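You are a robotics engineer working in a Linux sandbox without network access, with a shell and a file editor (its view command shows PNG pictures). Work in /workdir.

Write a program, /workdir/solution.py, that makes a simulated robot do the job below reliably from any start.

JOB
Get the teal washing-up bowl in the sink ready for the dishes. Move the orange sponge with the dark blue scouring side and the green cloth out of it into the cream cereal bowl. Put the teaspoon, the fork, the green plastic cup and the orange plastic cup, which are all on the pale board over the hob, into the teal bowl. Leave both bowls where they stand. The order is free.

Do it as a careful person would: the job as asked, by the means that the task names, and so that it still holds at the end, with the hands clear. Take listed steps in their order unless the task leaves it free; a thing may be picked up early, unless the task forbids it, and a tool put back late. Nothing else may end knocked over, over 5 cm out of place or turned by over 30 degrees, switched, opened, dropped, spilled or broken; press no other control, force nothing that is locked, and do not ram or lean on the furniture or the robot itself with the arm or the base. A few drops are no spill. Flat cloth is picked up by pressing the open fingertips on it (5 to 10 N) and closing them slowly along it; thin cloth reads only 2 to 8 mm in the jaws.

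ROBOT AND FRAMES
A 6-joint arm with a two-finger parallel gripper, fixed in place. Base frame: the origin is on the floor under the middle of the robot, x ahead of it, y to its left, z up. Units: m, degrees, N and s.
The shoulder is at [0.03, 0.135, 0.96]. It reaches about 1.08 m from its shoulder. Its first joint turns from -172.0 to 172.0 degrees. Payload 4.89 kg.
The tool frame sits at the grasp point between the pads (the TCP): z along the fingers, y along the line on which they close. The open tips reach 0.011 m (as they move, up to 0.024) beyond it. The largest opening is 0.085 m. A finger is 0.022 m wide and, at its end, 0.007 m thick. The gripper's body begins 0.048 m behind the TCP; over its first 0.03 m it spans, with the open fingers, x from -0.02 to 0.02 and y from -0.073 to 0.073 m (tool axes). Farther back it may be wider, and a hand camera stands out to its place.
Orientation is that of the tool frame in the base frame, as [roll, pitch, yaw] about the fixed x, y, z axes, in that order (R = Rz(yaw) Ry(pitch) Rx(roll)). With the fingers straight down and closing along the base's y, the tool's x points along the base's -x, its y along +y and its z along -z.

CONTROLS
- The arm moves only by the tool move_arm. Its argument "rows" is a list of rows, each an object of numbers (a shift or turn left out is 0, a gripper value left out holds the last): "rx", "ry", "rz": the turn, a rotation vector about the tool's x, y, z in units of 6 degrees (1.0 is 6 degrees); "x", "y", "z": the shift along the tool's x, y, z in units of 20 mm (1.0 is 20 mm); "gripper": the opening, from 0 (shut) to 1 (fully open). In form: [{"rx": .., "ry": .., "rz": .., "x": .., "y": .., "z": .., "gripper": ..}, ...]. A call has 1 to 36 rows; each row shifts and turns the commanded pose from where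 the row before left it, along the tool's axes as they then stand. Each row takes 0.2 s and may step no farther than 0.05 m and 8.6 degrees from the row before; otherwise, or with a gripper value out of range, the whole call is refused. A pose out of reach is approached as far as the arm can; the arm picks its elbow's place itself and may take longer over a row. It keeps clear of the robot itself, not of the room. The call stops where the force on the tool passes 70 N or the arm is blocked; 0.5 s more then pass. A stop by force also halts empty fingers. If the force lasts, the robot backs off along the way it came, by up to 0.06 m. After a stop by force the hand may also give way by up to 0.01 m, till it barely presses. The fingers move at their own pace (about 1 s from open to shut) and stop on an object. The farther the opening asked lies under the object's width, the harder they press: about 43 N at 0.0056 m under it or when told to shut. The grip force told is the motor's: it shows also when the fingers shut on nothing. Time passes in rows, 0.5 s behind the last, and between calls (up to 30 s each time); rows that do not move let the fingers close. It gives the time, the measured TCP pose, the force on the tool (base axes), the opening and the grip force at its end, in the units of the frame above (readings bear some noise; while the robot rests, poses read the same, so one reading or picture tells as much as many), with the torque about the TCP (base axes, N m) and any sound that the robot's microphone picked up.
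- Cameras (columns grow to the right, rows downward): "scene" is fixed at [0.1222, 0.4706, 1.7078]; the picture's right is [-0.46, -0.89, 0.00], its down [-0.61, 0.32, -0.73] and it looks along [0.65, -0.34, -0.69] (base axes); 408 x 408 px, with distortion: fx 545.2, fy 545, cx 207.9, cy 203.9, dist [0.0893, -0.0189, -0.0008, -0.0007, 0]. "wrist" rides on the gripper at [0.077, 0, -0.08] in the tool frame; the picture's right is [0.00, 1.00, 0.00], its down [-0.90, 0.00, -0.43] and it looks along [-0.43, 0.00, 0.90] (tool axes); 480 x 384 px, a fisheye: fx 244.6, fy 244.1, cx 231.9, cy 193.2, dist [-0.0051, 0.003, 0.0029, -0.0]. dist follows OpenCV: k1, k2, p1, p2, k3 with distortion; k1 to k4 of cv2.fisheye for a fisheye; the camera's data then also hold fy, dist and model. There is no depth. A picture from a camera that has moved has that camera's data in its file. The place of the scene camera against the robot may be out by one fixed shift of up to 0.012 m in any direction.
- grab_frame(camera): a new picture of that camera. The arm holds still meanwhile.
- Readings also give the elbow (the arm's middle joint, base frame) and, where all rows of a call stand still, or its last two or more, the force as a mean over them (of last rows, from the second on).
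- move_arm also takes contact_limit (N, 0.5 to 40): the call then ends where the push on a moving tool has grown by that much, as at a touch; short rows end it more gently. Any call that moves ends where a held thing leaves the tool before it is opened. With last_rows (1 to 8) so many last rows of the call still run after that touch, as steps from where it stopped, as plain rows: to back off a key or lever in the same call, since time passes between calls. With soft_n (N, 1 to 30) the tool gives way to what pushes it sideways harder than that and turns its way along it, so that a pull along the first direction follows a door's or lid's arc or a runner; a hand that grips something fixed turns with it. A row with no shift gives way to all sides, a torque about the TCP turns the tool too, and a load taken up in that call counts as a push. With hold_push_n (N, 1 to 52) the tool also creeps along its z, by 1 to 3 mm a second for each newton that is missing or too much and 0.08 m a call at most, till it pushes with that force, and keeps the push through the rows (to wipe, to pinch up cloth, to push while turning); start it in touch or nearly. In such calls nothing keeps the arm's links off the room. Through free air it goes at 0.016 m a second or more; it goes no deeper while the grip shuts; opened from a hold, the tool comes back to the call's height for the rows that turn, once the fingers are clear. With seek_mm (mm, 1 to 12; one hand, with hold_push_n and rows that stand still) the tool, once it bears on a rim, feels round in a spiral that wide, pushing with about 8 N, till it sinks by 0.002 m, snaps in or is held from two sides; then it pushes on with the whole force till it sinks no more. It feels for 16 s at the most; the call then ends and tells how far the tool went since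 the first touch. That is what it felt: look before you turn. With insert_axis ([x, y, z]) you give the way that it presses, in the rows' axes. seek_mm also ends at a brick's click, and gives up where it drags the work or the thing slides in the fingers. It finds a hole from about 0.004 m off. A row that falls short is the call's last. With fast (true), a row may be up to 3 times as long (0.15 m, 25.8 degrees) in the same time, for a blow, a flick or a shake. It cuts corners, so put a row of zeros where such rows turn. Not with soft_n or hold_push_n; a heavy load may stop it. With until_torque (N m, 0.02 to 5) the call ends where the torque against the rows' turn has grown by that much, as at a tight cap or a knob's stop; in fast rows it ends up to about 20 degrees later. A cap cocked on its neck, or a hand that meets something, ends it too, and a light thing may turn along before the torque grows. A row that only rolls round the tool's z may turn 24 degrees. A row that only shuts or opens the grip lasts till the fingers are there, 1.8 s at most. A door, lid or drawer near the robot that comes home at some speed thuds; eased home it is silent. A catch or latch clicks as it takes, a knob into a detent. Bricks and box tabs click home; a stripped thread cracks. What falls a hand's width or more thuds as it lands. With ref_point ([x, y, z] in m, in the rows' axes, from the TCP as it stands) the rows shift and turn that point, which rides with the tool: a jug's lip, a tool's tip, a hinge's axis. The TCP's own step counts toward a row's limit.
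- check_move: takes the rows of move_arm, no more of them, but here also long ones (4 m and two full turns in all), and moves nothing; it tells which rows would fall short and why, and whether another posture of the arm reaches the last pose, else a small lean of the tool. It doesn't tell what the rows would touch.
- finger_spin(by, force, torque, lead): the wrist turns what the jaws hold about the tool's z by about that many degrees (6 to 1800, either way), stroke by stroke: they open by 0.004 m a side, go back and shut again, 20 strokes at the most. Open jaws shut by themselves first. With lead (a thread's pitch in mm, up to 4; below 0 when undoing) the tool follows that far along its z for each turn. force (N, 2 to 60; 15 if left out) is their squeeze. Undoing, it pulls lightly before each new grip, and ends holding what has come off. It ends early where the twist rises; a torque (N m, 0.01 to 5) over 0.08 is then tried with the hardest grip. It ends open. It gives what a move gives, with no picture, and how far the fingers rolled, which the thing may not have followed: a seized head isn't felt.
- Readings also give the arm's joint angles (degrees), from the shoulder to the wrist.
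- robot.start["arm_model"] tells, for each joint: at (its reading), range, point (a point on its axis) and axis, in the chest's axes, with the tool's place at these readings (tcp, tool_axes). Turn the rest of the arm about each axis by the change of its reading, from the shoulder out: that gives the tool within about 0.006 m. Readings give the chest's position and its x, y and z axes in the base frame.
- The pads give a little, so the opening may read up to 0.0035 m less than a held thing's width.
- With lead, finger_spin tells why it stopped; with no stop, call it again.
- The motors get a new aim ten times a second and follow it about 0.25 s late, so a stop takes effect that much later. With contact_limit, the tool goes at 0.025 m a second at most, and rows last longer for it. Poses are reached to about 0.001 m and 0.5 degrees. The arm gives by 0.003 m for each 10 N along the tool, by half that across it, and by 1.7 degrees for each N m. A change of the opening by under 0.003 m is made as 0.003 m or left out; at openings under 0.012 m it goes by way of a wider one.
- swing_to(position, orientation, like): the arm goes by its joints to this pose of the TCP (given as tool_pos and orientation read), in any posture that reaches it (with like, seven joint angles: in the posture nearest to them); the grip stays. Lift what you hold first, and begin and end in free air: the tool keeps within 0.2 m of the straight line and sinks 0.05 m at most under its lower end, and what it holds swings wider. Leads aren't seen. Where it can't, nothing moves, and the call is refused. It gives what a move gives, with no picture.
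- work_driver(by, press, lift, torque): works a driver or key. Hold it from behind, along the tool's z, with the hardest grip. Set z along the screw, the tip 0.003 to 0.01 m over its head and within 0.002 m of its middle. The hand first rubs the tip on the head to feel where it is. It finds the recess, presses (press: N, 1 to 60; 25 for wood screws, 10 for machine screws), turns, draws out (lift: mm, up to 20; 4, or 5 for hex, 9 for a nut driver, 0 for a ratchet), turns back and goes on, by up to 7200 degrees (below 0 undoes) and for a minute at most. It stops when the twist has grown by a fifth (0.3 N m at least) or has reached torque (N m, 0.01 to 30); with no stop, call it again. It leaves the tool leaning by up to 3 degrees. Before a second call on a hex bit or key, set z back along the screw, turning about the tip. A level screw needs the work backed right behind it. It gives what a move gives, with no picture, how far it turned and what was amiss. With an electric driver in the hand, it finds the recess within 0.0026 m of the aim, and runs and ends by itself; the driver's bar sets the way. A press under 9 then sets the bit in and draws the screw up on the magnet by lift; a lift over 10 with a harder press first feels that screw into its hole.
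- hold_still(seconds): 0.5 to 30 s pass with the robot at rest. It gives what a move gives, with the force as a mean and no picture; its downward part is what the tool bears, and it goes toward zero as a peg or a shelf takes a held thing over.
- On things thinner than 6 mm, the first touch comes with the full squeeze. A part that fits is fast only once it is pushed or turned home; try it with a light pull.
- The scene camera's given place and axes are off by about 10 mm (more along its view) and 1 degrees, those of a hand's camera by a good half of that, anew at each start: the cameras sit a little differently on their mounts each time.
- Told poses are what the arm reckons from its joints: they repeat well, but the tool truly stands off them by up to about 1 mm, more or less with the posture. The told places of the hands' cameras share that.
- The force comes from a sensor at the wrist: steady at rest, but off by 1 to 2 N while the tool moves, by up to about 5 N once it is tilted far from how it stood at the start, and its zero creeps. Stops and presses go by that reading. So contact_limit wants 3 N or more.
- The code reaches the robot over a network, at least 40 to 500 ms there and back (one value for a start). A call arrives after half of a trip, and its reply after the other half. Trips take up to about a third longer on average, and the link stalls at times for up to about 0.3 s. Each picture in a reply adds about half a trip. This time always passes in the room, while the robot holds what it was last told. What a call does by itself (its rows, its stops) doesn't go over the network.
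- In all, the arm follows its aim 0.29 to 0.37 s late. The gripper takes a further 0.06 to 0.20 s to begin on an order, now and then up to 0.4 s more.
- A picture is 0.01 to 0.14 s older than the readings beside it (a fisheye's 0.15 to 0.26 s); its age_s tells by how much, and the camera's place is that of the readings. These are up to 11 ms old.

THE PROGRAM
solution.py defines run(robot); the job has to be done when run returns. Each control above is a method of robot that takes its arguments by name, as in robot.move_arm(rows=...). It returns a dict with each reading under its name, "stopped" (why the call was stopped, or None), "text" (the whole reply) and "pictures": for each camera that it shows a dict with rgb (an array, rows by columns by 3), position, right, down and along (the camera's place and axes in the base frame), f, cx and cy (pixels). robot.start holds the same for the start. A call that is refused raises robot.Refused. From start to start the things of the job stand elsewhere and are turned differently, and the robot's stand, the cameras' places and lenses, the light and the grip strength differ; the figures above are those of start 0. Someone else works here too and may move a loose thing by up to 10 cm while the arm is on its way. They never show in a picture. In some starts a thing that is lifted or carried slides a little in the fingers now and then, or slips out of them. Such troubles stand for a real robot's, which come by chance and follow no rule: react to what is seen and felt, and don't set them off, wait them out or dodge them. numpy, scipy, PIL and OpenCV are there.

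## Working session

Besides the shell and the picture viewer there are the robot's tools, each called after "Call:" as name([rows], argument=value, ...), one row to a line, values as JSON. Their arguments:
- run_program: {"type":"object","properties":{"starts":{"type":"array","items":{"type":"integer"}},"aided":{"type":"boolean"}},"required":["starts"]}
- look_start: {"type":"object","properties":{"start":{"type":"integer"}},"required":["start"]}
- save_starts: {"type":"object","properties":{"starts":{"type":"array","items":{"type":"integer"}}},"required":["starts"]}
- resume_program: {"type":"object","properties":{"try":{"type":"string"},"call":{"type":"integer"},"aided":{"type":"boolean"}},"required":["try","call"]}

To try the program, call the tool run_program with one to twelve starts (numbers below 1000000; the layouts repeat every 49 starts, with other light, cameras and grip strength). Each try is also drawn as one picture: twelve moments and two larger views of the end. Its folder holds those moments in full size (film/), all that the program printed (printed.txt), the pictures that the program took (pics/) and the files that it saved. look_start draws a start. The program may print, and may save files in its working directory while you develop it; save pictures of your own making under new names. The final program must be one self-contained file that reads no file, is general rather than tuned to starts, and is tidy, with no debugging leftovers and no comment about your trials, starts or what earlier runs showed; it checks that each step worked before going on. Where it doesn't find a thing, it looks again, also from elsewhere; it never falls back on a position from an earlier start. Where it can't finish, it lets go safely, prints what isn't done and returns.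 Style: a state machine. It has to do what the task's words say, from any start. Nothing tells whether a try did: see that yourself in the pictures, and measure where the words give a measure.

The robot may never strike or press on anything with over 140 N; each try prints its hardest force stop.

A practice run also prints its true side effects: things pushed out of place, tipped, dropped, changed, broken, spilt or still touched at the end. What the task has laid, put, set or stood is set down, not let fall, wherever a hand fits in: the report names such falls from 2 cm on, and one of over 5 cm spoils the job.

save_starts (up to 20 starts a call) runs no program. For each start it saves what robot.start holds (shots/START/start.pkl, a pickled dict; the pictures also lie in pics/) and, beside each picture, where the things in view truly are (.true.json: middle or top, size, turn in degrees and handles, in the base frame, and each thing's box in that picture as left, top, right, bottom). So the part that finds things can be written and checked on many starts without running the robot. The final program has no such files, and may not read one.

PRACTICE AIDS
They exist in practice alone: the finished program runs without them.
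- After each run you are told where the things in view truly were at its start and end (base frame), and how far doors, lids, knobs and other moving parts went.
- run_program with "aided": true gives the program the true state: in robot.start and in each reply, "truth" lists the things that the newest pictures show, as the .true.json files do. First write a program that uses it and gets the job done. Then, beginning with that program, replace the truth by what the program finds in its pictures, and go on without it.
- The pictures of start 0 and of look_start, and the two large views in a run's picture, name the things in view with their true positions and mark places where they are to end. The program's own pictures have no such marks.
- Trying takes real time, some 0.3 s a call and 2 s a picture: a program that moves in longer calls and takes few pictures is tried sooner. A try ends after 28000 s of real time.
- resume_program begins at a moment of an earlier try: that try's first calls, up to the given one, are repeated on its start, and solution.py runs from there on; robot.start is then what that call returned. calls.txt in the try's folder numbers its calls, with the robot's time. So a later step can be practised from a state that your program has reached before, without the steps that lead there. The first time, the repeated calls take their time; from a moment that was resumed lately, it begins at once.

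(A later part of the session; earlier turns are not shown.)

Call:
run_program(starts=[2473,2474,2475,2476,2477,2478,2479,2480,2481,2484])

```text
start 2473: the program ran to its end; ended at 318 s after 157 calls; force stops 0; side effects: none; picture: runs/045_start2473/film.png
truly, at the start (base frame, m): scouring sponge middle [0.845, -0.279, 0.819]; cereal bowl middle [0.696, 0.111, 0.946], turned -75.0 degrees; microfibre cloth middle [0.824, -0.188, 0.792], its own corners [[0.768, -0.124, 0.842], [0.739, -0.26, 0.805], [0.875, -0.196, 0.812], [0.897, -0.16, 0.824]], 41% lying open; teaspoon middle [0.725, 0.282, 0.919], turned -151.0 degrees; washing-up bowl middle [0.816, -0.211, 0.824], turned -87.0 degrees; fork middle [0.69, 0.37, 0.923], turned 0.0 degrees; plastic cup middle [0.879, 0.125, 0.962], turned -30.0 degrees; plastic cup middle [0.893, 0.351, 0.962], turned 5.0 degrees
truly, at the end (base frame, m): scouring sponge middle [0.696, 0.08, 0.976]; cereal bowl middle [0.696, 0.118, 0.946], turned -75.0 degrees; microfibre cloth middle [0.701, 0.147, 0.965], its own corners [[0.677, 0.17, 0.946], [0.677, 0.151, 0.929], [0.729, 0.092, 0.934], [0.704, 0.17, 0.943]], 18% lying open; teaspoon middle [0.806, -0.213, 0.781], turned 122.0 degrees; washing-up bowl middle [0.815, -0.209, 0.824], turned -87.0 degrees; fork middle [0.815, -0.211, 0.816], turned -60.0 degrees; plastic cup middle [0.772, -0.232, 0.824], turned -18.0 degrees; plastic cup middle [0.861, -0.195, 0.824], turned -33.0 degrees; hob cover board middle [0.737, 0.229, 0.906], turned -93.0 degrees
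truly, parts that move: flame guard turns from 0 (shut) to 94 (open) degrees: 94 at the start, 94 to 94 on the way, 94 at the end; rear ring knob turns from 0 (shut) to 150 (open) degrees: 0 at the start, 0 to 0 on the way, 0 at the end; front ring knob turns from 0 (shut) to 150 (open) degrees: 0 at the start, 0 to 0 on the way, 0 at the end; large ring knob turns from 0 (shut) to 150 (open) degrees: 0 at the start, 0 to 0 on the way, 0 at the end; folding leaf turns from 0 (shut) to 165 (open) degrees: -0 at the start, -0 to -0 on the way, -0 at the end; sink plug's pull ring turns from 0 (shut) to 180 (open) degrees: -0 at the start, -0 to -0 on the way, -0 at the end; worktop lid turns from 0 (shut) to 97 (open) degrees: 97 at the start, 97 to 97 on the way, 97 at the end; tap spout turns from 0 (shut) to 90 (open) degrees: 0 at the start, 0 to 0 on the way, 0 at the end
Moving the cloth.
Moving the sponge.
Moving the teaspoon.
LIFT: stopped in row 7: the held thing left the tool; the commanded pose is now the measured one
Moving the teaspoon.
Moving the fork.
Moving the green cup.
Moving the orange cup.
The job is done.

start 2474: the program ran to its end; ended at 310 s after 142 calls; force stops 0; side effects: none; picture: runs/045_start2474/film.png
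truly, at the start (base frame, m): scouring sponge middle [0.845, -0.179, 0.819]; cereal bowl middle [0.69, 0.23, 0.946], turned -90.0 degrees; microfibre cloth middle [0.824, -0.088, 0.792], its own corners [[0.768, -0.024, 0.842], [0.739, -0.16, 0.805], [0.875, -0.096, 0.812], [0.897, -0.06, 0.824]], 41% lying open; teaspoon middle [0.683, 0.406, 0.919], turned 145.0 degrees; washing-up bowl middle [0.816, -0.111, 0.824], turned -87.0 degrees; fork middle [0.582, 0.407, 0.923], turned 95.0 degrees; plastic cup middle [0.872, 0.22, 0.962], turned 93.0 degrees; plastic cup middle [0.869, 0.351, 0.962], turned 178.0 degrees
truly, at the end (base frame, m): scouring sponge middle [0.69, 0.196, 0.98]; cereal bowl middle [0.691, 0.238, 0.946], turned -91.0 degrees; microfibre cloth middle [0.696, 0.258, 0.963], its own corners [[0.671, 0.277, 0.934], [0.713, 0.211, 0.926], [0.736, 0.272, 0.949], [0.701, 0.283, 0.935]], 15% lying open; teaspoon middle [0.817, -0.113, 0.781], turned -80.0 degrees; washing-up bowl middle [0.817, -0.112, 0.824], turned -87.0 degrees; fork middle [0.817, -0.11, 0.817], turned 101.0 degrees; plastic cup middle [0.771, -0.11, 0.824], turned 69.0 degrees; plastic cup middle [0.866, -0.098, 0.824], turned 147.0 degrees
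truly, parts that move: flame guard turns from 0 (shut) to 94 (open) degrees: 94 at the start, 94 to 94 on the way, 94 at the end; rear ring knob turns from 0 (shut) to 150 (open) degrees: 0 at the start, 0 to 0 on the way, 0 at the end; front ring knob turns from 0 (shut) to 150 (open) degrees: 0 at the start, 0 to 0 on the way, 0 at the end; large ring knob turns from 0 (shut) to 150 (open) degrees: 0 at the start, 0 to 0 on the way, 0 at the end; folding leaf turns from 0 (shut) to 165 (open) degrees: -0 at the start, -0 to -0 on the way, -0 at the end; sink plug's pull ring turns from 0 (shut) to 180 (open) degrees: -0 at the start, -0 to -0 on the way, -0 at the end; worktop lid turns from 0 (shut) to 97 (open) degrees: 97 at the start, 97 to 97 on the way, 97 at the end; tap spout turns from 0 (shut) to 90 (open) degrees: 0 at the start, 0 to 0 on the way, 0 at the end
Moving the cloth.
Moving the sponge.
Moving the teaspoon.
Moving the fork.
Moving the green cup.
Moving the orange cup.
The job is done.

start 2475: the program ran to its end; ended at 312 s after 141 calls; force stops 0; side effects: none; picture: runs/045_start2475/film.png
truly, at the start (base frame, m): scouring sponge middle [0.895, -0.279, 0.819]; cereal bowl middle [0.744, 0.1, 0.946], turned -89.0 degrees; microfibre cloth middle [0.874, -0.188, 0.792], its own corners [[0.818, -0.124, 0.842], [0.789, -0.26, 0.805], [0.925, -0.196, 0.812], [0.947, -0.16, 0.824]], 41% lying open; teaspoon middle [0.712, 0.265, 0.919], turned -138.0 degrees; washing-up bowl middle [0.866, -0.21, 0.824], turned -87.0 degrees; fork middle [0.681, 0.376, 0.923], turned 14.0 degrees; plastic cup middle [0.892, 0.104, 0.962], turned -114.0 degrees; plastic cup middle [0.919, 0.275, 0.962], turned -58.0 degrees
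truly, at the end (base frame, m): scouring sponge middle [0.742, 0.066, 0.977]; cereal bowl middle [0.744, 0.104, 0.946], turned -89.0 degrees; microfibre cloth middle [0.747, 0.134, 0.961], its own corners [[0.712, 0.125, 0.929], [0.72, 0.089, 0.922], [0.765, 0.128, 0.923], [0.73, 0.19, 0.941]], 23% lying open; teaspoon middle [0.865, -0.211, 0.782], turned -80.0 degrees; washing-up bowl middle [0.867, -0.211, 0.824], turned -87.0 degrees; fork middle [0.865, -0.206, 0.812], turned -80.0 degrees; plastic cup middle [0.821, -0.222, 0.824], turned -115.0 degrees; plastic cup middle [0.916, -0.197, 0.824], turned -91.0 degrees; hob cover board middle [0.787, 0.229, 0.906], turned -93.0 degrees
truly, parts that move: flame guard turns from 0 (shut) to 94 (open) degrees: 94 at the start, 94 to 94 on the way, 94 at the end; front ring knob turns from 0 (shut) to 150 (open) degrees: 0 at the start, 0 to 0 on the way, 0 at the end; rear ring knob turns from 0 (shut) to 150 (open) degrees: 0 at the start, 0 to 0 on the way, 0 at the end; folding leaf turns from 0 (shut) to 165 (open) degrees: -0 at the start, -0 to -0 on the way, -0 at the end; large ring knob turns from 0 (shut) to 150 (open) degrees: 0 at the start, 0 to 0 on the way, 0 at the end; tap spout turns from 0 (shut) to 90 (open) degrees: 0 at the start, 0 to 0 on the way, 0 at the end; sink plug's pull ring turns from 0 (shut) to 180 (open) degrees: -0 at the start, -0 to -0 on the way, -0 at the end; worktop lid turns from 0 (shut) to 97 (open) degrees: 97 at the start, 97 to 97 on the way, 97 at the end
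Moving the cloth.
Moving the sponge.
Moving the teaspoon.
Moving the fork.
Moving the green cup.
Moving the orange cup.
The job is done.

start 2476: the program ran to its end; ended at 324 s after 141 calls; force stops 0; side effects: none; picture: runs/045_start2476/film.png
truly, at the start (base frame, m): scouring sponge middle [0.845, -0.179, 0.819]; cereal bowl middle [0.69, 0.23, 0.946], turned -90.0 degrees; microfibre cloth middle [0.824, -0.088, 0.792], its own corners [[0.768, -0.024, 0.842], [0.739, -0.16, 0.805], [0.875, -0.096, 0.812], [0.897, -0.06, 0.824]], 41% lying open; teaspoon middle [0.69, 0.38, 0.919], turned 0.0 degrees; washing-up bowl middle [0.816, -0.111, 0.824], turned -87.0 degrees; fork middle [0.728, 0.47, 0.923], turned 157.0 degrees; plastic cup middle [0.867, 0.191, 0.962], turned -61.0 degrees; plastic cup middle [0.892, 0.377, 0.962], turned 155.0 degrees
truly, at the end (base frame, m): scouring sponge middle [0.688, 0.201, 0.975]; cereal bowl middle [0.691, 0.235, 0.946], turned -90.0 degrees; microfibre cloth middle [0.699, 0.261, 0.967], its own corners [[0.667, 0.272, 0.935], [0.697, 0.197, 0.929], [0.716, 0.263, 0.928], [0.689, 0.278, 0.933]], 18% lying open; teaspoon middle [0.815, -0.108, 0.781], turned -82.0 degrees; washing-up bowl middle [0.817, -0.11, 0.824], turned -87.0 degrees; fork middle [0.816, -0.108, 0.816], turned 101.0 degrees; plastic cup middle [0.769, -0.11, 0.824], turned -82.0 degrees; plastic cup middle [0.865, -0.097, 0.824], turned 122.0 degrees
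truly, parts that move: flame guard turns from 0 (shut) to 94 (open) degrees: 94 at the start, 94 to 94 on the way, 94 at the end; rear ring knob turns from 0 (shut) to 150 (open) degrees: 0 at the start, 0 to 0 on the way, 0 at the end; front ring knob turns from 0 (shut) to 150 (open) degrees: 0 at the start, 0 to 0 on the way, 0 at the end; large ring knob turns from 0 (shut) to 150 (open) degrees: 0 at the start, 0 to 0 on the way, 0 at the end; folding leaf turns from 0 (shut) to 165 (open) degrees: -0 at the start, -0 to -0 on the way, -0 at the end; sink plug's pull ring turns from 0 (shut) to 180 (open) degrees: -0 at the start, -0 to -0 on the way, -0 at the end; worktop lid turns from 0 (shut) to 97 (open) degrees: 97 at the start, 97 to 97 on the way, 97 at the end; tap spout turns from 0 (shut) to 90 (open) degrees: 0 at the start, 0 to 0 on the way, 0 at the end
Moving the cloth.
Moving the sponge.
Moving the teaspoon.
Moving the fork.
Moving the green cup.
Moving the orange cup.
The job is done.

start 2477: the program ran to its end; ended at 328 s after 141 calls; force stops 0; side effects: none; picture: runs/045_start2477/film.png
truly, at the start (base frame, m): scouring sponge middle [0.895, -0.229, 0.819]; cereal bowl middle [0.722, 0.16, 0.946], turned -10.0 degrees; microfibre cloth middle [0.874, -0.138, 0.792], its own corners [[0.818, -0.074, 0.842], [0.789, -0.21, 0.805], [0.925, -0.146, 0.812], [0.947, -0.11, 0.824]], 41% lying open; teaspoon middle [0.691, 0.333, 0.919], turned -139.0 degrees; washing-up bowl middle [0.866, -0.161, 0.824], turned -87.0 degrees; fork middle [0.74, 0.42, 0.923], turned 0.0 degrees; plastic cup middle [0.882, 0.189, 0.962], turned -75.0 degrees; plastic cup middle [0.871, 0.337, 0.962], turned 98.0 degrees
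truly, at the end (base frame, m): scouring sponge middle [0.725, 0.129, 0.975]; cereal bowl middle [0.725, 0.163, 0.946], turned -11.0 degrees; microfibre cloth middle [0.734, 0.189, 0.968], its own corners [[0.709, 0.187, 0.923], [0.687, 0.187, 0.935], [0.768, 0.197, 0.957], [0.746, 0.187, 0.924]], 17% lying open; teaspoon middle [0.865, -0.159, 0.781], turned -81.0 degrees; washing-up bowl middle [0.867, -0.161, 0.824], turned -87.0 degrees; fork middle [0.866, -0.16, 0.817], turned -79.0 degrees; plastic cup middle [0.821, -0.161, 0.824], turned -99.0 degrees; plastic cup middle [0.918, -0.163, 0.824], turned 64.0 degrees
truly, parts that move: flame guard turns from 0 (shut) to 94 (open) degrees: 94 at the start, 94 to 94 on the way, 94 at the end; front ring knob turns from 0 (shut) to 150 (open) degrees: 0 at the start, 0 to 0 on the way, 0 at the end; rear ring knob turns from 0 (shut) to 150 (open) degrees: 0 at the start, 0 to 0 on the way, 0 at the end; folding leaf turns from 0 (shut) to 165 (open) degrees: -0 at the start, -0 to -0 on the way, -0 at the end; large ring knob turns from 0 (shut) to 150 (open) degrees: 0 at the start, 0 to 0 on the way, 0 at the end; tap spout turns from 0 (shut) to 90 (open) degrees: 0 at the start, 0 to 0 on the way, 0 at the end; sink plug's pull ring turns from 0 (shut) to 180 (open) degrees: -0 at the start, -0 to -0 on the way, -0 at the end; worktop lid turns from 0 (shut) to 97 (open) degrees: 97 at the start, 97 to 97 on the way, 97 at the end
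Moving the cloth.
Moving the sponge.
Moving the teaspoon.
Moving the fork.
Moving the green cup.
Moving the orange cup.
The job is done.

start 2478: the program ran to its end; ended at 307 s after 143 calls; force stops 0; side effects: none; picture: runs/045_start2478/film.png
truly, at the start (base frame, m): scouring sponge middle [0.845, -0.229, 0.819]; cereal bowl middle [0.689, 0.155, 0.946], turned 173.0 degrees; microfibre cloth middle [0.824, -0.138, 0.792], its own corners [[0.768, -0.074, 0.842], [0.739, -0.21, 0.805], [0.875, -0.146, 0.812], [0.897, -0.11, 0.824]], 41% lying open; teaspoon middle [0.653, 0.331, 0.919], turned -176.0 degrees; washing-up bowl middle [0.816, -0.161, 0.824], turned -87.0 degrees; fork middle [0.69, 0.42, 0.923], turned 0.0 degrees; plastic cup middle [0.846, 0.16, 0.962], turned -165.0 degrees; plastic cup middle [0.89, 0.271, 0.962], turned -89.0 degrees
truly, at the end (base frame, m): scouring sponge middle [0.687, 0.125, 0.972]; cereal bowl middle [0.689, 0.161, 0.946], turned 172.0 degrees; microfibre cloth middle [0.694, 0.179, 0.965], its own corners [[0.656, 0.205, 0.946], [0.679, 0.146, 0.923], [0.724, 0.201, 0.944], [0.685, 0.211, 0.94]], 17% lying open; teaspoon middle [0.815, -0.167, 0.781], turned 99.0 degrees; washing-up bowl middle [0.816, -0.163, 0.824], turned -87.0 degrees; fork middle [0.816, -0.163, 0.818], turned -80.0 degrees; plastic cup middle [0.767, -0.166, 0.824], turned 176.0 degrees; plastic cup middle [0.865, -0.163, 0.824], turned -132.0 degrees
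truly, parts that move: flame guard turns from 0 (shut) to 94 (open) degrees: 94 at the start, 94 to 94 on the way, 94 at the end; rear ring knob turns from 0 (shut) to 150 (open) degrees: 0 at the start, 0 to 0 on the way, 0 at the end; front ring knob turns from 0 (shut) to 150 (open) degrees: 0 at the start, 0 to 0 on the way, 0 at the end; large ring knob turns from 0 (shut) to 150 (open) degrees: 0 at the start, 0 to 0 on the way, 0 at the end; folding leaf turns from 0 (shut) to 165 (open) degrees: -0 at the start, -0 to -0 on the way, -0 at the end; sink plug's pull ring turns from 0 (shut) to 180 (open) degrees: -0 at the start, -0 to -0 on the way, -0 at the end; tap spout turns from 0 (shut) to 90 (open) degrees: 0 at the start, 0 to 0 on the way, 0 at the end; hot tap turns from 0 (shut) to 120 (open) degrees: 0 at the start, 0 to 0 on the way, 0 at the end
Moving the cloth.
Moving the sponge.
Moving the teaspoon.
Moving the fork.
Moving the green cup.
Moving the orange cup.
The job is done.

start 2479: the program ran to its end; ended at 354 s after 174 calls; force stops 0; side effects: teaspoon on the floor; picture: runs/045_start2479/film.png
truly, at the start (base frame, m): scouring sponge middle [0.895, -0.229, 0.819]; cereal bowl middle [0.758, 0.183, 0.946], turned 80.0 degrees; microfibre cloth middle [0.874, -0.138, 0.792], its own corners [[0.818, -0.074, 0.842], [0.789, -0.21, 0.805], [0.925, -0.146, 0.812], [0.947, -0.11, 0.824]], 41% lying open; teaspoon middle [0.671, 0.352, 0.919], turned -8.0 degrees; washing-up bowl middle [0.866, -0.16, 0.824], turned -87.0 degrees; fork middle [0.74, 0.42, 0.923], turned 0.0 degrees; plastic cup middle [0.929, 0.132, 0.962], turned -116.0 degrees; plastic cup middle [0.939, 0.347, 0.962], turned -72.0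 degrees
truly, at the end (base frame, m): scouring sponge middle [0.759, 0.151, 0.98]; cereal bowl middle [0.758, 0.19, 0.946], turned 79.0 degrees; microfibre cloth middle [0.757, 0.211, 0.961], its own corners [[0.732, 0.237, 0.945], [0.722, 0.18, 0.928], [0.808, 0.21, 0.962], [0.788, 0.208, 0.927]], 15% lying open; teaspoon middle [0.268, 0.177, 0.008], turned -80.0 degrees; washing-up bowl middle [0.866, -0.16, 0.824], turned -87.0 degrees; fork middle [0.865, -0.162, 0.816], turned -79.0 degrees; plastic cup middle [0.821, -0.173, 0.824], turned -115.0 degrees; plastic cup middle [0.915, -0.16, 0.824], turned -105.0 degrees; hob cover board middle [0.787, 0.279, 0.906], turned -93.0 degrees
truly, parts that move: flame guard turns from 0 (shut) to 94 (open) degrees: 94 at the start, 94 to 94 on the way, 94 at the end; front ring knob turns from 0 (shut) to 150 (open) degrees: 0 at the start, 0 to 0 on the way, 0 at the end; folding leaf turns from 0 (shut) to 165 (open) degrees: -0 at the start, -0 to -0 on the way, -0 at the end; sink plug's pull ring turns from 0 (shut) to 180 (open) degrees: -0 at the start, -0 to -0 on the way, -0 at the end; worktop lid turns from 0 (shut) to 97 (open) degrees: 97 at the start, 97 to 97 on the way, 97 at the end; tap spout turns from 0 (shut) to 90 (open) degrees: 0 at the start, 0 to 0 on the way, 0 at the end; hot tap turns from 0 (shut) to 120 (open) degrees: 0 at the start, 0 to 0 on the way, 0 at the end; cold tap turns from 0 (shut) to 120 (open) degrees: 0 at the start, 0 to 0 on the way, 0 at the end
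Moving the cloth.
Moving the sponge.
Moving the teaspoon.
PLACE: stopped in row 7: the held thing left the tool; the commanded pose is now the measured one
Moving the teaspoon.
VERIFY: the teaspoon is not seen in its bowl
Moving the teaspoon.
VERIFY: the teaspoon is not seen in its bowl
Moving the teaspoon.
VERIFY: the teaspoon is not seen in its bowl
Moving the teaspoon.
VERIFY: the teaspoon is not seen in its bowl
Moving the teaspoon.
VERIFY: the teaspoon is not seen in its bowl
Moving the fork.
Moving the green cup.
Moving the orange cup.
The job is done.

start 2480: the program ran to its end; ended at 336 s after 158 calls; force stops 0; side effects: none; picture: runs/045_start2480/film.png
truly, at the start (base frame, m): scouring sponge middle [0.895, -0.179, 0.819]; cereal bowl middle [0.715, 0.226, 0.946], turned 36.0 degrees; microfibre cloth middle [0.874, -0.088, 0.792], its own corners [[0.818, -0.024, 0.842], [0.789, -0.16, 0.805], [0.925, -0.096, 0.812], [0.947, -0.06, 0.824]], 41% lying open; teaspoon middle [0.653, 0.384, 0.919], turned 165.0 degrees; washing-up bowl middle [0.866, -0.11, 0.824], turned -87.0 degrees; fork middle [0.816, 0.444, 0.923], turned -114.0 degrees; plastic cup middle [0.918, 0.186, 0.962], turned -148.0 degrees; plastic cup middle [0.938, 0.337, 0.962], turned -31.0 degrees
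truly, at the end (base frame, m): scouring sponge middle [0.718, 0.194, 0.972]; cereal bowl middle [0.718, 0.23, 0.946], turned 33.0 degrees; microfibre cloth middle [0.726, 0.256, 0.963], its own corners [[0.704, 0.204, 0.923], [0.723, 0.207, 0.927], [0.739, 0.224, 0.93], [0.738, 0.229, 0.922]], 18% lying open; teaspoon middle [0.868, -0.122, 0.781], turned -81.0 degrees; washing-up bowl middle [0.868, -0.115, 0.824], turned -88.0 degrees; fork middle [0.869, -0.12, 0.812], turned -80.0 degrees; plastic cup middle [0.821, -0.115, 0.824], turned -174.0 degrees; plastic cup middle [0.917, -0.103, 0.824], turned -60.0 degrees
truly, parts that move: flame guard turns from 0 (shut) to 94 (open) degrees: 94 at the start, 94 to 94 on the way, 94 at the end; front ring knob turns from 0 (shut) to 150 (open) degrees: 0 at the start, 0 to 0 on the way, 0 at the end; folding leaf turns from 0 (shut) to 165 (open) degrees: -0 at the start, -0 to -0 on the way, -0 at the end; sink plug's pull ring turns from 0 (shut) to 180 (open) degrees: -0 at the start, -0 to -0 on the way, -0 at the end; worktop lid turns from 0 (shut) to 97 (open) degrees: 97 at the start, 97 to 97 on the way, 97 at the end; tap spout turns from 0 (shut) to 90 (open) degrees: 0 at the start, 0 to 0 on the way, 0 at the end; hot tap turns from 0 (shut) to 120 (open) degrees: 0 at the start, 0 to 0 on the way, 0 at the end; cold tap turns from 0 (shut) to 120 (open) degrees: 0 at the start, 0 to 0 on the way, 0 at the end
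Moving the cloth.
Moving the sponge.
Moving the teaspoon.
Moving the fork.
LIFT: stopped in row 6: the held thing left the tool; the commanded pose is now the measured one
Moving the fork.
Moving the green cup.
Moving the orange cup.
The job is done.

start 2481: the program ran to its end; ended at 285 s after 141 calls; force stops 0; side effects: none; picture: runs/045_start2481/film.png
truly, at the start (base frame, m): scouring sponge middle [0.895, -0.229, 0.819]; cereal bowl middle [0.721, 0.168, 0.946], turned -151.0 degrees; microfibre cloth middle [0.874, -0.138, 0.792], its own corners [[0.818, -0.074, 0.842], [0.789, -0.21, 0.805], [0.925, -0.146, 0.812], [0.947, -0.11, 0.824]], 41% lying open; teaspoon middle [0.738, 0.41, 0.919], turned -129.0 degrees; washing-up bowl middle [0.866, -0.16, 0.824], turned -87.0 degrees; fork middle [0.638, 0.393, 0.923], turned 87.0 degrees; plastic cup middle [0.921, 0.144, 0.962], turned -42.0 degrees; plastic cup middle [0.934, 0.413, 0.962], turned 6.0 degrees
truly, at the end (base frame, m): scouring sponge middle [0.724, 0.134, 0.98]; cereal bowl middle [0.722, 0.178, 0.946], turned -151.0 degrees; microfibre cloth middle [0.724, 0.198, 0.962], its own corners [[0.696, 0.169, 0.923], [0.733, 0.171, 0.924], [0.761, 0.212, 0.949], [0.741, 0.193, 0.922]], 16% lying open; teaspoon middle [0.867, -0.165, 0.781], turned 99.0 degrees; washing-up bowl middle [0.868, -0.162, 0.824], turned -87.0 degrees; fork middle [0.867, -0.161, 0.817], turned 100.0 degrees; plastic cup middle [0.818, -0.159, 0.824], turned -62.0 degrees; plastic cup middle [0.915, -0.148, 0.824], turned -31.0 degrees
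truly, parts that move: flame guard turns from 0 (shut) to 94 (open) degrees: 94 at the start, 94 to 94 on the way, 94 at the end; rear ring knob turns from 0 (shut) to 150 (open) degrees: 0 at the start, 0 to 0 on the way, 0 at the end; front ring knob turns from 0 (shut) to 150 (open) degrees: 0 at the start, 0 to 0 on the way, 0 at the end; large ring knob turns from 0 (shut) to 150 (open) degrees: 0 at the start, 0 to 0 on the way, 0 at the end; folding leaf turns from 0 (shut) to 165 (open) degrees: -0 at the start, -0 to -0 on the way, -0 at the end; sink plug's pull ring turns from 0 (shut) to 180 (open) degrees: -0 at the start, -0 to -0 on the way, -0 at the end; tap spout turns from 0 (shut) to 90 (open) degrees: 0 at the start, 0 to 0 on the way, 0 at the end; hot tap turns from 0 (shut) to 120 (open) degrees: 0 at the start, 0 to 0 on the way, 0 at the end
Moving the cloth.
Moving the sponge.
Moving the teaspoon.
Moving the fork.
Moving the green cup.
Moving the orange cup.
The job is done.

start 2484: the program ran to its end; ended at 303 s after 141 calls; force stops 0; side effects: none; picture: runs/045_start2484/film.png
truly, at the start (base frame, m): scouring sponge middle [0.895, -0.229, 0.819]; cereal bowl middle [0.723, 0.159, 0.946], turned 0.0 degrees; microfibre cloth middle [0.874, -0.138, 0.792], its own corners [[0.818, -0.074, 0.842], [0.789, -0.21, 0.805], [0.925, -0.146, 0.812], [0.947, -0.11, 0.824]], 41% lying open; teaspoon middle [0.721, 0.31, 0.919], turned -170.0 degrees; washing-up bowl middle [0.866, -0.16, 0.824], turned -87.0 degrees; fork middle [0.713, 0.412, 0.923], turned 171.0 degrees; plastic cup middle [0.874, 0.182, 0.962], turned -9.0 degrees; plastic cup middle [0.898, 0.372, 0.962], turned -37.0 degrees
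truly, at the end (base frame, m): scouring sponge middle [0.728, 0.136, 0.973]; cereal bowl middle [0.73, 0.17, 0.946], turned -5.0 degrees; microfibre cloth middle [0.742, 0.192, 0.964], its own corners [[0.716, 0.203, 0.927], [0.721, 0.125, 0.936], [0.749, 0.177, 0.951], [0.756, 0.205, 0.933]], 22% lying open; teaspoon middle [0.866, -0.16, 0.781], turned 100.0 degrees; washing-up bowl middle [0.866, -0.159, 0.824], turned -87.0 degrees; fork middle [0.867, -0.156, 0.816], turned 101.0 degrees; plastic cup middle [0.82, -0.158, 0.824], turned -32.0 degrees; plastic cup middle [0.914, -0.146, 0.824], turned -73.0 degrees; hob cover board middle [0.787, 0.279, 0.906], turned -93.0 degrees
truly, parts that move: flame guard turns from 0 (shut) to 94 (open) degrees: 94 at the start, 94 to 94 on the way, 94 at the end; rear ring knob turns from 0 (shut) to 150 (open) degrees: 0 at the start, 0 to 0 on the way, 0 at the end; front ring knob turns from 0 (shut) to 150 (open) degrees: 0 at the start, 0 to 0 on the way, 0 at the end; large ring knob turns from 0 (shut) to 150 (open) degrees: 0 at the start, 0 to 0 on the way, 0 at the end; folding leaf turns from 0 (shut) to 165 (open) degrees: -0 at the start, -0 to -0 on the way, -0 at the end; sink plug's pull ring turns from 0 (shut) to 180 (open) degrees: -0 at the start, -0 to -0 on the way, -0 at the end; worktop lid turns from 0 (shut) to 97 (open) degrees: 97 at the start, 97 to 97 on the way, 97 at the end; tap spout turns from 0 (shut) to 90 (open) degrees: 0 at the start, 0 to 0 on the way, 0 at the end
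Moving the cloth.
Moving the sponge.
Moving the teaspoon.
Moving the fork.
Moving the green cup.
Moving the orange cup.
The job is done.
```

View /workdir/runs/045_start2479/film.png

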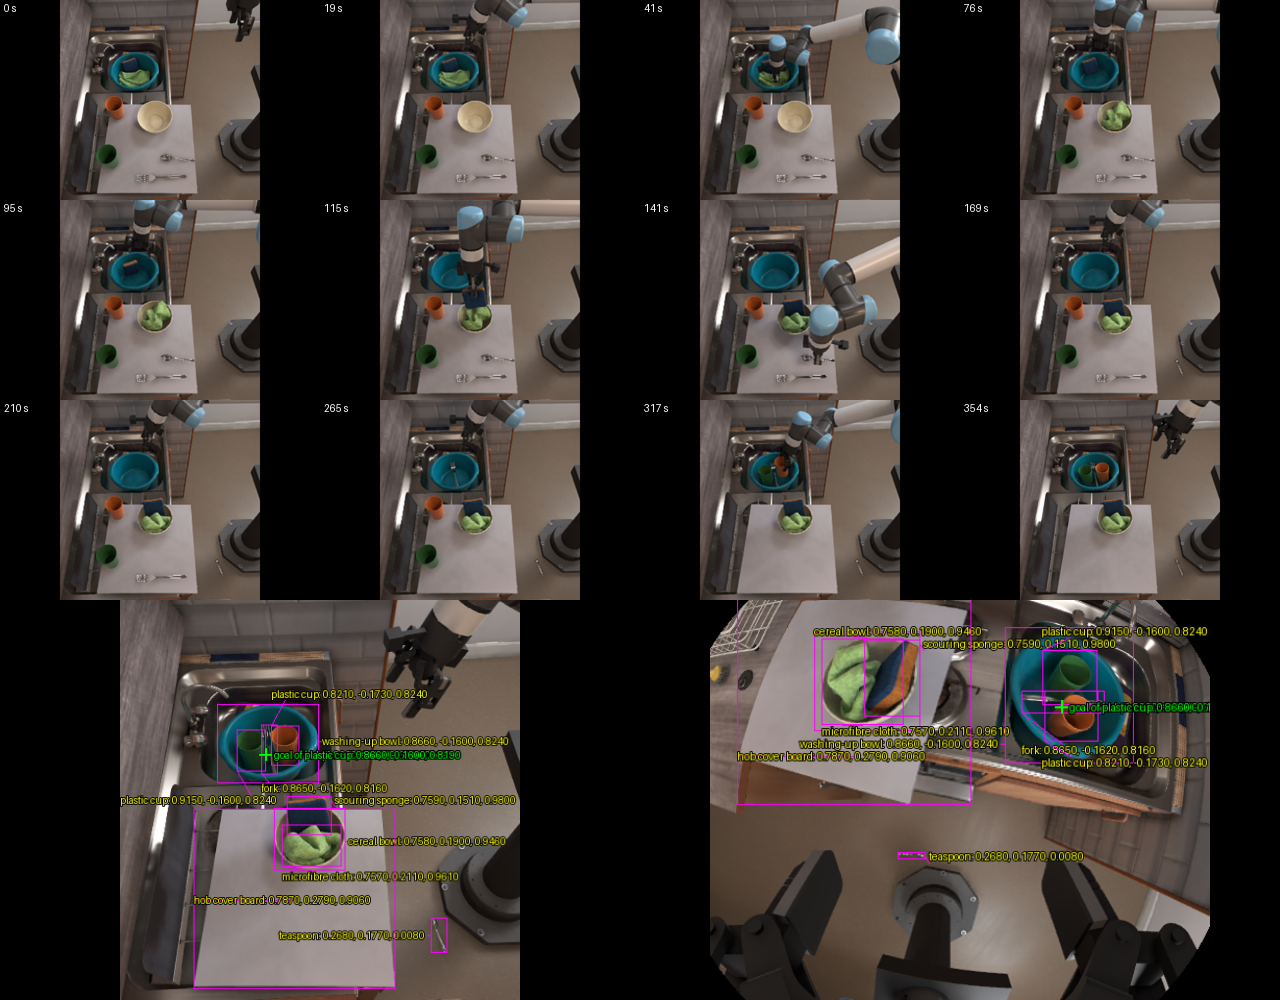

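```bash
cd /workdir && ls runs/045_start2479 runs/045_start2479/pics && cat runs/045_start2479/calls.txt | cut -c1-260 | sed -n 55,130p; wc -l src/*.py
```

```text
runs/045_start2479:
calls.txt
film
film.png
pics
printed.txt
solution.py

runs/045_start2479/pics:
000_scene.json
000_scene.png
000_wrist.json
000_wrist.png
001_wrist.json
001_wrist.png
004_wrist.json
004_wrist.png
005_wrist.json
005_wrist.png
008_wrist.json
008_wrist.png
011_wrist.json
011_wrist.png
013_wrist.json
013_wrist.png
016_wrist.json
016_wrist.png
018_wrist.json
018_wrist.png
031_wrist.json
031_wrist.png
040_wrist.json
040_wrist.png
044_wrist.json
044_wrist.png
047_wrist.json
047_wrist.png
056_wrist.json
056_wrist.png
058_wrist.json
058_wrist.png
068_wrist.json
068_wrist.png
076_wrist.json
076_wrist.png
078_wrist.json
078_wrist.png
082_wrist.json
082_wrist.png
091_wrist.json
091_wrist.png
093_wrist.json
093_wrist.png
095_wrist.json
095_wrist.png
098_wrist.json
098_wrist.png
100_wrist.json
100_wrist.png
102_wrist.json
102_wrist.png
104_wrist.json
104_wrist.png
107_wrist.json
107_wrist.png
109_wrist.json
109_wrist.png
111_wrist.json
111_wrist.png
113_wrist.json
113_wrist.png
116_wrist.json
116_wrist.png
118_wrist.json
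118_wrist.png
120_wrist.json
120_wrist.png
122_wrist.json
122_wrist.png
125_wrist.json
125_wrist.png
127_wrist.json
127_wrist.png
129_wrist.json
129_wrist.png
131_wrist.json
131_wrist.png
134_wrist.json
134_wrist.png
136_wrist.json
136_wrist.png
140_wrist.json
140_wrist.png
147_wrist.json
147_wrist.png
154_wrist.json
154_wrist.png
156_wrist.json
156_wrist.png
164_wrist.json
164_wrist.png
170_wrist.json
170_wrist.png
173_wrist.json
173_wrist.png
180_wrist.json
180_wrist.png
187_wrist.json
187_wrist.png
189_wrist.json
189_wrist.png
191_wrist.json
191_wrist.png
194_wrist.json
194_wrist.png
196_wrist.json
196_wrist.png
198_wrist.json
198_wrist.png
200_wrist.json
200_wrist.png
202_wrist.json
202_wrist.png
204_wrist.json
204_wrist.png
206_wrist.json
206_wrist.png
55 122.8 s move_arm
56 124.8 s move_arm
57 130.9 s move_arm
58 131.1 s grab_frame
59 137.4 s move_arm
60 137.6 s grab_frame
61 140.5 s move_arm
62 141.9 s move_arm
63 142.1 s grab_frame
64 144.4 s move_arm
65 145.6 s move_arm
66 147.2 s move_arm
67 149.6 s move_arm
68 152.2 s move_arm
69 158.9 s move_arm
70 159.1 s grab_frame
71 161.7 s move_arm
72 161.8 s grab_frame
73 164.2 s move_arm
74 164.3 s grab_frame
75 169.1 s move_arm
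76 169.3 s grab_frame
77 172.5 s move_arm
78 172.7 s grab_frame
79 175.3 s move_arm
80 175.4 s grab_frame
81 177.8 s move_arm
82 177.9 s grab_frame
83 182.8 s move_arm
84 182.9 s grab_frame
85 186.2 s move_arm
86 186.4 s grab_frame
87 188.9 s move_arm
88 189.1 s grab_frame
89 191.4 s move_arm
90 191.6 s grab_frame
91 196.4 s move_arm
92 196.6 s grab_frame
93 199.8 s move_arm
94 200.0 s grab_frame
95 202.6 s move_arm
96 202.7 s grab_frame
97 205.2 s move_arm
98 205.3 s grab_frame
99 210.3 s move_arm
100 210.4 s grab_frame
101 213.7 s move_arm
102 213.9 s grab_frame
103 216.5 s move_arm
104 216.6 s grab_frame
105 219.0 s move_arm
106 219.1 s grab_frame
107 224.1 s move_arm
108 224.3 s grab_frame
109 231.5 s move_arm
110 231.7 s grab_frame
111 234.6 s move_arm
112 236.0 s move_arm
113 236.1 s grab_frame
114 238.4 s move_arm
115 239.6 s move_arm
116 241.2 s move_arm
117 243.6 s move_arm
118 250.7 s move_arm
119 250.8 s grab_frame
120 253.3 s move_arm
121 256.3 s move_arm
122 257.6 s move_arm
123 260.2 s move_arm
124 265.0 s move_arm
125 265.2 s grab_frame
126 269.5 s move_arm
127 269.6 s grab_frame
128 271.2 s move_arm
129 274.0 s move_arm
130 275.2 s move_arm
  107 src/00_head.py
  117 src/10_view.py
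  143 src/12_fit.py
  122 src/14_cutlery.py
   35 src/16_soft.py
  169 src/20_arm.py
  165 src/30_kitchen.py
  542 src/40_things.py
  163 src/50_job.py
 1563 total
```

```bash
cd /workdir && cat src/50_job.py src/30_kitchen.py
```

```text
# ----------------------------------------------------------------------- state machine

class State(Enum):
    LOCATE = auto()
    SURVEY = auto()
    CHOOSE = auto()
    FIND = auto()
    GRASP = auto()
    LIFT = auto()
    PLACE = auto()
    VERIFY = auto()
    RECOVER = auto()
    LET_GO = auto()
    REVIEW = auto()
    PARK = auto()
    DONE = auto()


class Job:
    """Each state is a method that does its step and names the next state, or raises Trouble."""

    MOST_TRIES = 6
    AFTER_TROUBLE = {State.RECOVER: State.LET_GO, State.LET_GO: State.PARK, State.PARK: State.DONE}

    def __init__(self, robot):
        self.robot, self.kitchen = robot, Kitchen(robot)
        self.arm = self.kitchen.arm
        self.things = [kind(name, self.kitchen) for kind, name in (
            (Cloth, "cloth"), (Sponge, "sponge"), (Cutlery, "teaspoon"), (Cutlery, "fork"),
            (Cup, "green cup"), (Cup, "orange cup"))]
        self.thing = None
        self.done, self.tries = set(), Counter()

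    def run(self):
        state = State.LOCATE
        while state is not State.DONE:
            try:
                state = getattr(self, state.name.lower())()
            except (Trouble, self.robot.Refused) as trouble:
                print(f"{state.name}: {trouble}")
                state = self.AFTER_TROUBLE.get(state, State.RECOVER)
        left = [thing.name for thing in self.things if thing not in self.done]
        print(f"Not done, not seen in its bowl: {', '.join(left)}." if left else "The job is done.")

    def another_try(self, step, most=MOST_TRIES):
        self.tries[step] += 1
        return self.tries[step] <= most

    def locate(self):
        """Find the washing-up bowl roughly; it tells where the sink and the hob are."""
        if not self.another_try(State.LOCATE, 3):
            return State.DONE
        self.kitchen.poses = {}
        spots = plan_grid(np.array([0.8, 0.0, 0.0]), 0.35, 0.6, 0.015)
        for view in self.kitchen.look_around():
            basin = find_upright([view], SHAPES["basin"], spots, 0.4)
            if basin:
                self.kitchen.sink = basin.centre
                return State.SURVEY
        raise Trouble("the teal bowl is not in sight")

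    def survey(self):
        """Look from several sides, calibrate the hand camera, and note what stands where."""
        kitchen, arm = self.kitchen, self.arm
        board, rise = kitchen.board.centre, 0.025 * (self.tries[State.LOCATE] - 1)
        first = arm.within_reach(Aim(kitchen.sink + [-0.14, 0.31, 1.16 + rise], 0))
        arm.move(arm.aim.at([arm.aim.point[0], first.point[1], 1.22]), opening=FULL_OPENING)
        kitchen.balance_colours(kitchen.look_from(first))
        views = [kitchen.snap(), kitchen.look_from(first.by([0, -0.09, 0]).turned(-85)),
                 kitchen.look_over(board + [0.02, 0.04, 0], 1.14 + rise),
                 kitchen.look_over(board + [0, -0.16, 0], 1.14 + rise),
                 kitchen.look_over(kitchen.sink + [-0.03, 0.01, 0], CRUISE_Z + rise)]
        middles = {"basin": kitchen.sink, "bowl": level(board),
                   **dict.fromkeys(CUPS, board + UP * CUP_HEIGHT / 2)}
        poses = {name: upright(spot) for name, middle in middles.items() for spot in
                 likely_spots(views, SHAPES[name], plan_grid(middle, 0.21, 0.21, 0.01), 1)}
        if poses:
            calibrate(views, poses)
        poses = {name: pose for name, pose in poses.items()
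                 if fit(views, SHAPES[name], pose)[1] > 0.3}
        if not {"basin", "bowl"} <= set(poses):
            raise Trouble("the two bowls are not both in sight")
        kitchen.poses, kitchen.sink = poses, poses["basin"].centre
        poses.update(kitchen.cutlery_on_board(views[:4]))
        return State.CHOOSE

    def choose(self):
        for thing in self.things:
            if thing not in self.done and self.another_try(thing):
                self.thing = thing
                return State.FIND
        return State.REVIEW

    def find(self):
        """A thing that is nowhere to be picked up may have landed in its bowl already."""
        print(f"Moving the {self.thing.name}.")
        return State.GRASP if self.thing.find() else State.VERIFY

    def grasp(self):
        self.thing.grasp()
        self.thing.take_in_hand()
        return State.LIFT

    def lift(self):
        self.thing.lift()
        self.thing.check_hold()
        return State.PLACE

    def place(self):
        self.thing.place()
        return State.VERIFY

    def verify(self):
        if not self.thing.arrived():
            raise Trouble(f"the {self.thing.name} is not seen in its bowl")
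        self.done.add(self.thing)
        return State.CHOOSE

    def recover(self):
        """Get clear; then go on with a thing that is still in the hand, or look for it anew."""
        kitchen, arm = self.kitchen, self.arm
        if self.thing is None:
            return State.LOCATE
        if kitchen.carried and arm.gripping:
            kitchen.withdraw()
            return State.PLACE if self.another_try(self.thing) else State.LET_GO
        if arm.gripping or arm.opening < arm.width - 0.005:
            arm.grip(min(arm.width + 0.02, FULL_OPENING))
        kitchen.carried = None
        if self.thing not in self.done:
            self.thing.remember(None)
        kitchen.withdraw()
        return State.CHOOSE

    def let_go(self):
        """Give up on the thing in the hand, without dropping it."""
        if self.kitchen.carried and self.arm.gripping:
            self.thing.put_back()
        self.kitchen.carried = None
        self.kitchen.withdraw()
        return State.CHOOSE

    def review(self):
        """Look whether everything is in its bowl; what is not gets a second round."""
        if not self.another_try(State.REVIEW, 2):
            return State.PARK
        for name in CUTLERY:
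            self.kitchen.poses.pop(name, None)
        left = self.kitchen.cutlery_on_board(self.kitchen.look_at_board())
        self.done = {thing for thing in self.things if thing.name not in left and thing.arrived()}
        if len(self.done) == len(self.things) or self.tries[State.REVIEW] > 1:
            return State.PARK
        for thing in self.things:
            self.tries[thing] = self.MOST_TRIES // 2
        return State.CHOOSE

    def park(self):
        self.arm.travel(self.kitchen.overhead(self.kitchen.sink + [-0.25, 0.2, 0], 1.22), CRUISE_Z)
        return State.DONE


def run(robot):
    Job(robot).run()
# ----------------------------------------------------------------------------- kitchen

CUPS = ("orange cup", "green cup")
BASIN_WALL = [(0.075, BASIN_FLOOR_Z), (0.083, 0.785), (0.1, 0.834), (0.113, 0.87),
              (0.12, BASIN_RIM_Z), (0.137, 0.876)]
BOWL_WALL = [(0.035, 0.92), (0.058, 0.94), (0.075, BOWL_RIM_Z)]

# Points on the things (own frames) and on the furniture (from the sink) to keep the hand off.
SKINS = {
    "basin": rings(strung(BASIN_WALL), 120),
    "bowl": rings(strung(BOWL_WALL), 72),
    **dict.fromkeys(CUPS, rings(strung(CUP_WALL + [(0, CUP_HEIGHT / 2)]), 36)),
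    **{name: strung([(x, side * y, 0) for side in (1, -1) for x, y in half[::side]])
       for name, half in CUTLERY.items()},
    "sponge": corners(*[np.linspace(-h, h, 9) for h in SPONGE_HALF]),
}
SPOUT = strung([(0.092, -0.055, 0.99), (0.1, -0.055, 1.025), (0.15, -0.056, 1.04),
                (0.2, -0.057, 1.01), (0.207, -0.057, 0.87)])
FURNITURE = np.vstack([
    (SPOUT[:, None] + 0.012 * np.vstack([np.eye(3), -np.eye(3)])).reshape(-1, 3),
    corners((0.159, 0.18), np.arange(0.24, 0.63, 0.01), np.arange(0.9, 1.055, 0.01)),
    corners((0.234,), np.arange(-0.33, 0.66, 0.015), np.arange(0.9, 1.2, 0.015)),
    corners(np.arange(-0.5, 0.24, 0.02), (-0.325,), np.arange(0.86, 1.5, 0.02)),
])

CRUISE_Z = 1.08


class Kitchen:
    """The robot's picture of the place, and the looks that keep it up to date."""

    def __init__(self, robot):
        self.robot, self.arm, self.camera = robot, Arm(robot), Camera()
        self.sink = None
        self.poses = {}
        self.carried = None

    @property
    def board(self):
        return upright(level(self.sink + BOARD_FROM_SINK, BOARD_Z), BOARD_HEADING)

    @property
    def basin(self):
        return self.poses["basin"].centre

    @property
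    def bowl(self):
        return self.poses["bowl"].centre

    @property
    def way_in(self):
        """A point over the washing-up bowl that is clear of the tap."""
        return level(self.basin + [-0.03, 0, 0], 1.0)

    def on_board(self, points, inset=0.0):
        return (abs(self.board.local(points)[..., :2]) < BOARD_HALF - inset).all(-1)

    def in_basin(self, points):
        return apart(points, self.basin) < 0.115

    def put_away(self, name):
        return name in self.poses and self.in_basin(self.poses[name].centre)

    def ground(self, points):
        """The height of whatever a thing would rest on at these points."""
        z = np.where(self.on_board(points), BOARD_Z, HOB_Z)
        for middle, wall in ((self.basin, BASIN_WALL), (self.bowl, BOWL_WALL)):
            r = apart(points, middle)
            z = np.where(r < wall[-1][0], np.interp(r, *zip(*wall)), z)
        return z

    def gate(self, aim):
        """The place in free air from which the hand goes down to this aim."""
        if self.in_basin(aim.point):
            return aim.at(self.way_in)
        return self.arm.within_reach(aim.at_height(CRUISE_Z + 0.04))

    def obstacles(self, *without):
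        return cKDTree(np.vstack([FURNITURE + self.sink] + [
            pose.apply(SKINS[name]) for name, pose in self.poses.items() if name not in without]))

    def withdraw(self):
        """Draw the hand back along its fingers, and up into free air."""
        arm = self.arm
        if arm.aim.point[2] < CRUISE_Z - 0.01:
            path = [arm.aim.back(0.05)]
            if self.in_basin(arm.aim.point):
                path += [path[0].at_height(max(path[0].point[2], 0.96)), arm.aim.at(self.way_in)]
            path.append(path[-1].at_height(CRUISE_Z + 0.04))
            arm.move(*map(arm.within_reach, path), step=0.02, within=0.05)

    def snap(self):
        picture = self.robot.grab_frame(camera="wrist")["pictures"]["wrist"]
        view = View(picture, self.camera, self.arm.aim.pose, self.arm.width,
                    self.carried.colours if self.carried else ())
        self.notice_moves(view)
        return view

    def notice_moves(self, view):
        """Keep track of what stands on the board, in case somebody has moved it."""
        for name in ("bowl",) + CUPS:
            old = self.poses.get(name)
            if old and self.on_board(old.centre) and old.axes[2, 2] > 0.9:
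                spots = plan_grid(old.centre, 0.12, 0.12, 0.01)
                new = find_upright([view], SHAPES[name], spots, 0.7)
                if new and apart(new.centre, old.centre) > 0.02:
                    self.poses[name] = new

    def overhead(self, point, z):
        """An aim at height z from which the camera looks straight down on the point."""
        toward = self.arm.azimuth(point) + 8
        aim = Aim(level(point, z) - 0.036 * along(toward), toward - 180, 25, toward)
        return self.arm.within_reach(aim)

    def look_from(self, aim):
        self.arm.travel(self.arm.within_reach(aim), CRUISE_Z, opening=FULL_OPENING)
        return self.snap()

    def look_over(self, point, z):
        return self.look_from(self.overhead(point, z))

    def look_around(self):
        """Wide views of the counter, one by one: without moving, then from several places."""
        yield self.snap()
        yield View(self.robot.grab_frame(camera="scene")["pictures"]["scene"], Camera())
        for y in (0.0, -0.2, 0.2):
            yield self.look_over(np.array([0.6, y, 0.0]), 1.24)

    def look_at_basin(self):
        view = self.look_over(self.basin + [-0.03, 0.01, 0], CRUISE_Z)
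        self.follow("basin", [view])
        return view

    def look_at_bowl(self):
        view = self.look_over(self.bowl + [0, -0.02, 0], 1.12)
        self.follow("bowl", [view])
        return view

    def look_at_board(self):
        return [self.look_over(self.board.centre + shift, 1.14)
                for shift in ([0, -0.13, 0], [0.02, 0.06, 0], [-0.12, 0.03, 0])]

    def follow(self, name, views):
        """Find a bowl again, at or near its last place; if it is hidden, that place stands."""
        spots = plan_grid(self.poses[name].centre, 0.12, 0.12, 0.01)
        self.poses[name] = find_upright(views, SHAPES[name], spots) or self.poses[name]

    def balance_colours(self, view):
        """Take the board to be a neutral grey."""
        spots = self.board.apply(plan_grid(np.array([-0.03, 0.05, 0]), 0.13, 0.11, 0.015))
        pixels = view.project(spots)
        rgb = view.sample(view.rgb, pixels)[view.sample(view.clear, pixels) > 0.99] + 1e-3
        self.camera.gain = self.camera.gain / np.median(rgb / rgb.mean(1, keepdims=True), 0)

    def board_clutter(self, views):
        plan = PlanMap(self.board.centre + UP * CUTLERY_RISE, 0.21)
        covers = [pose.apply(SHAPES[name].hull) for name, pose in self.poses.items()
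                  if name in ("bowl",) + CUPS]
        return plan, *plan.clutter(views, self.on_board(plan.points, 0.006), covers)

    def cutlery_on_board(self, views):
        plan, odd, seen = self.board_clutter(views)
        return plan.find_cutlery([name for name in CUTLERY if not self.put_away(name)], odd, seen)
```

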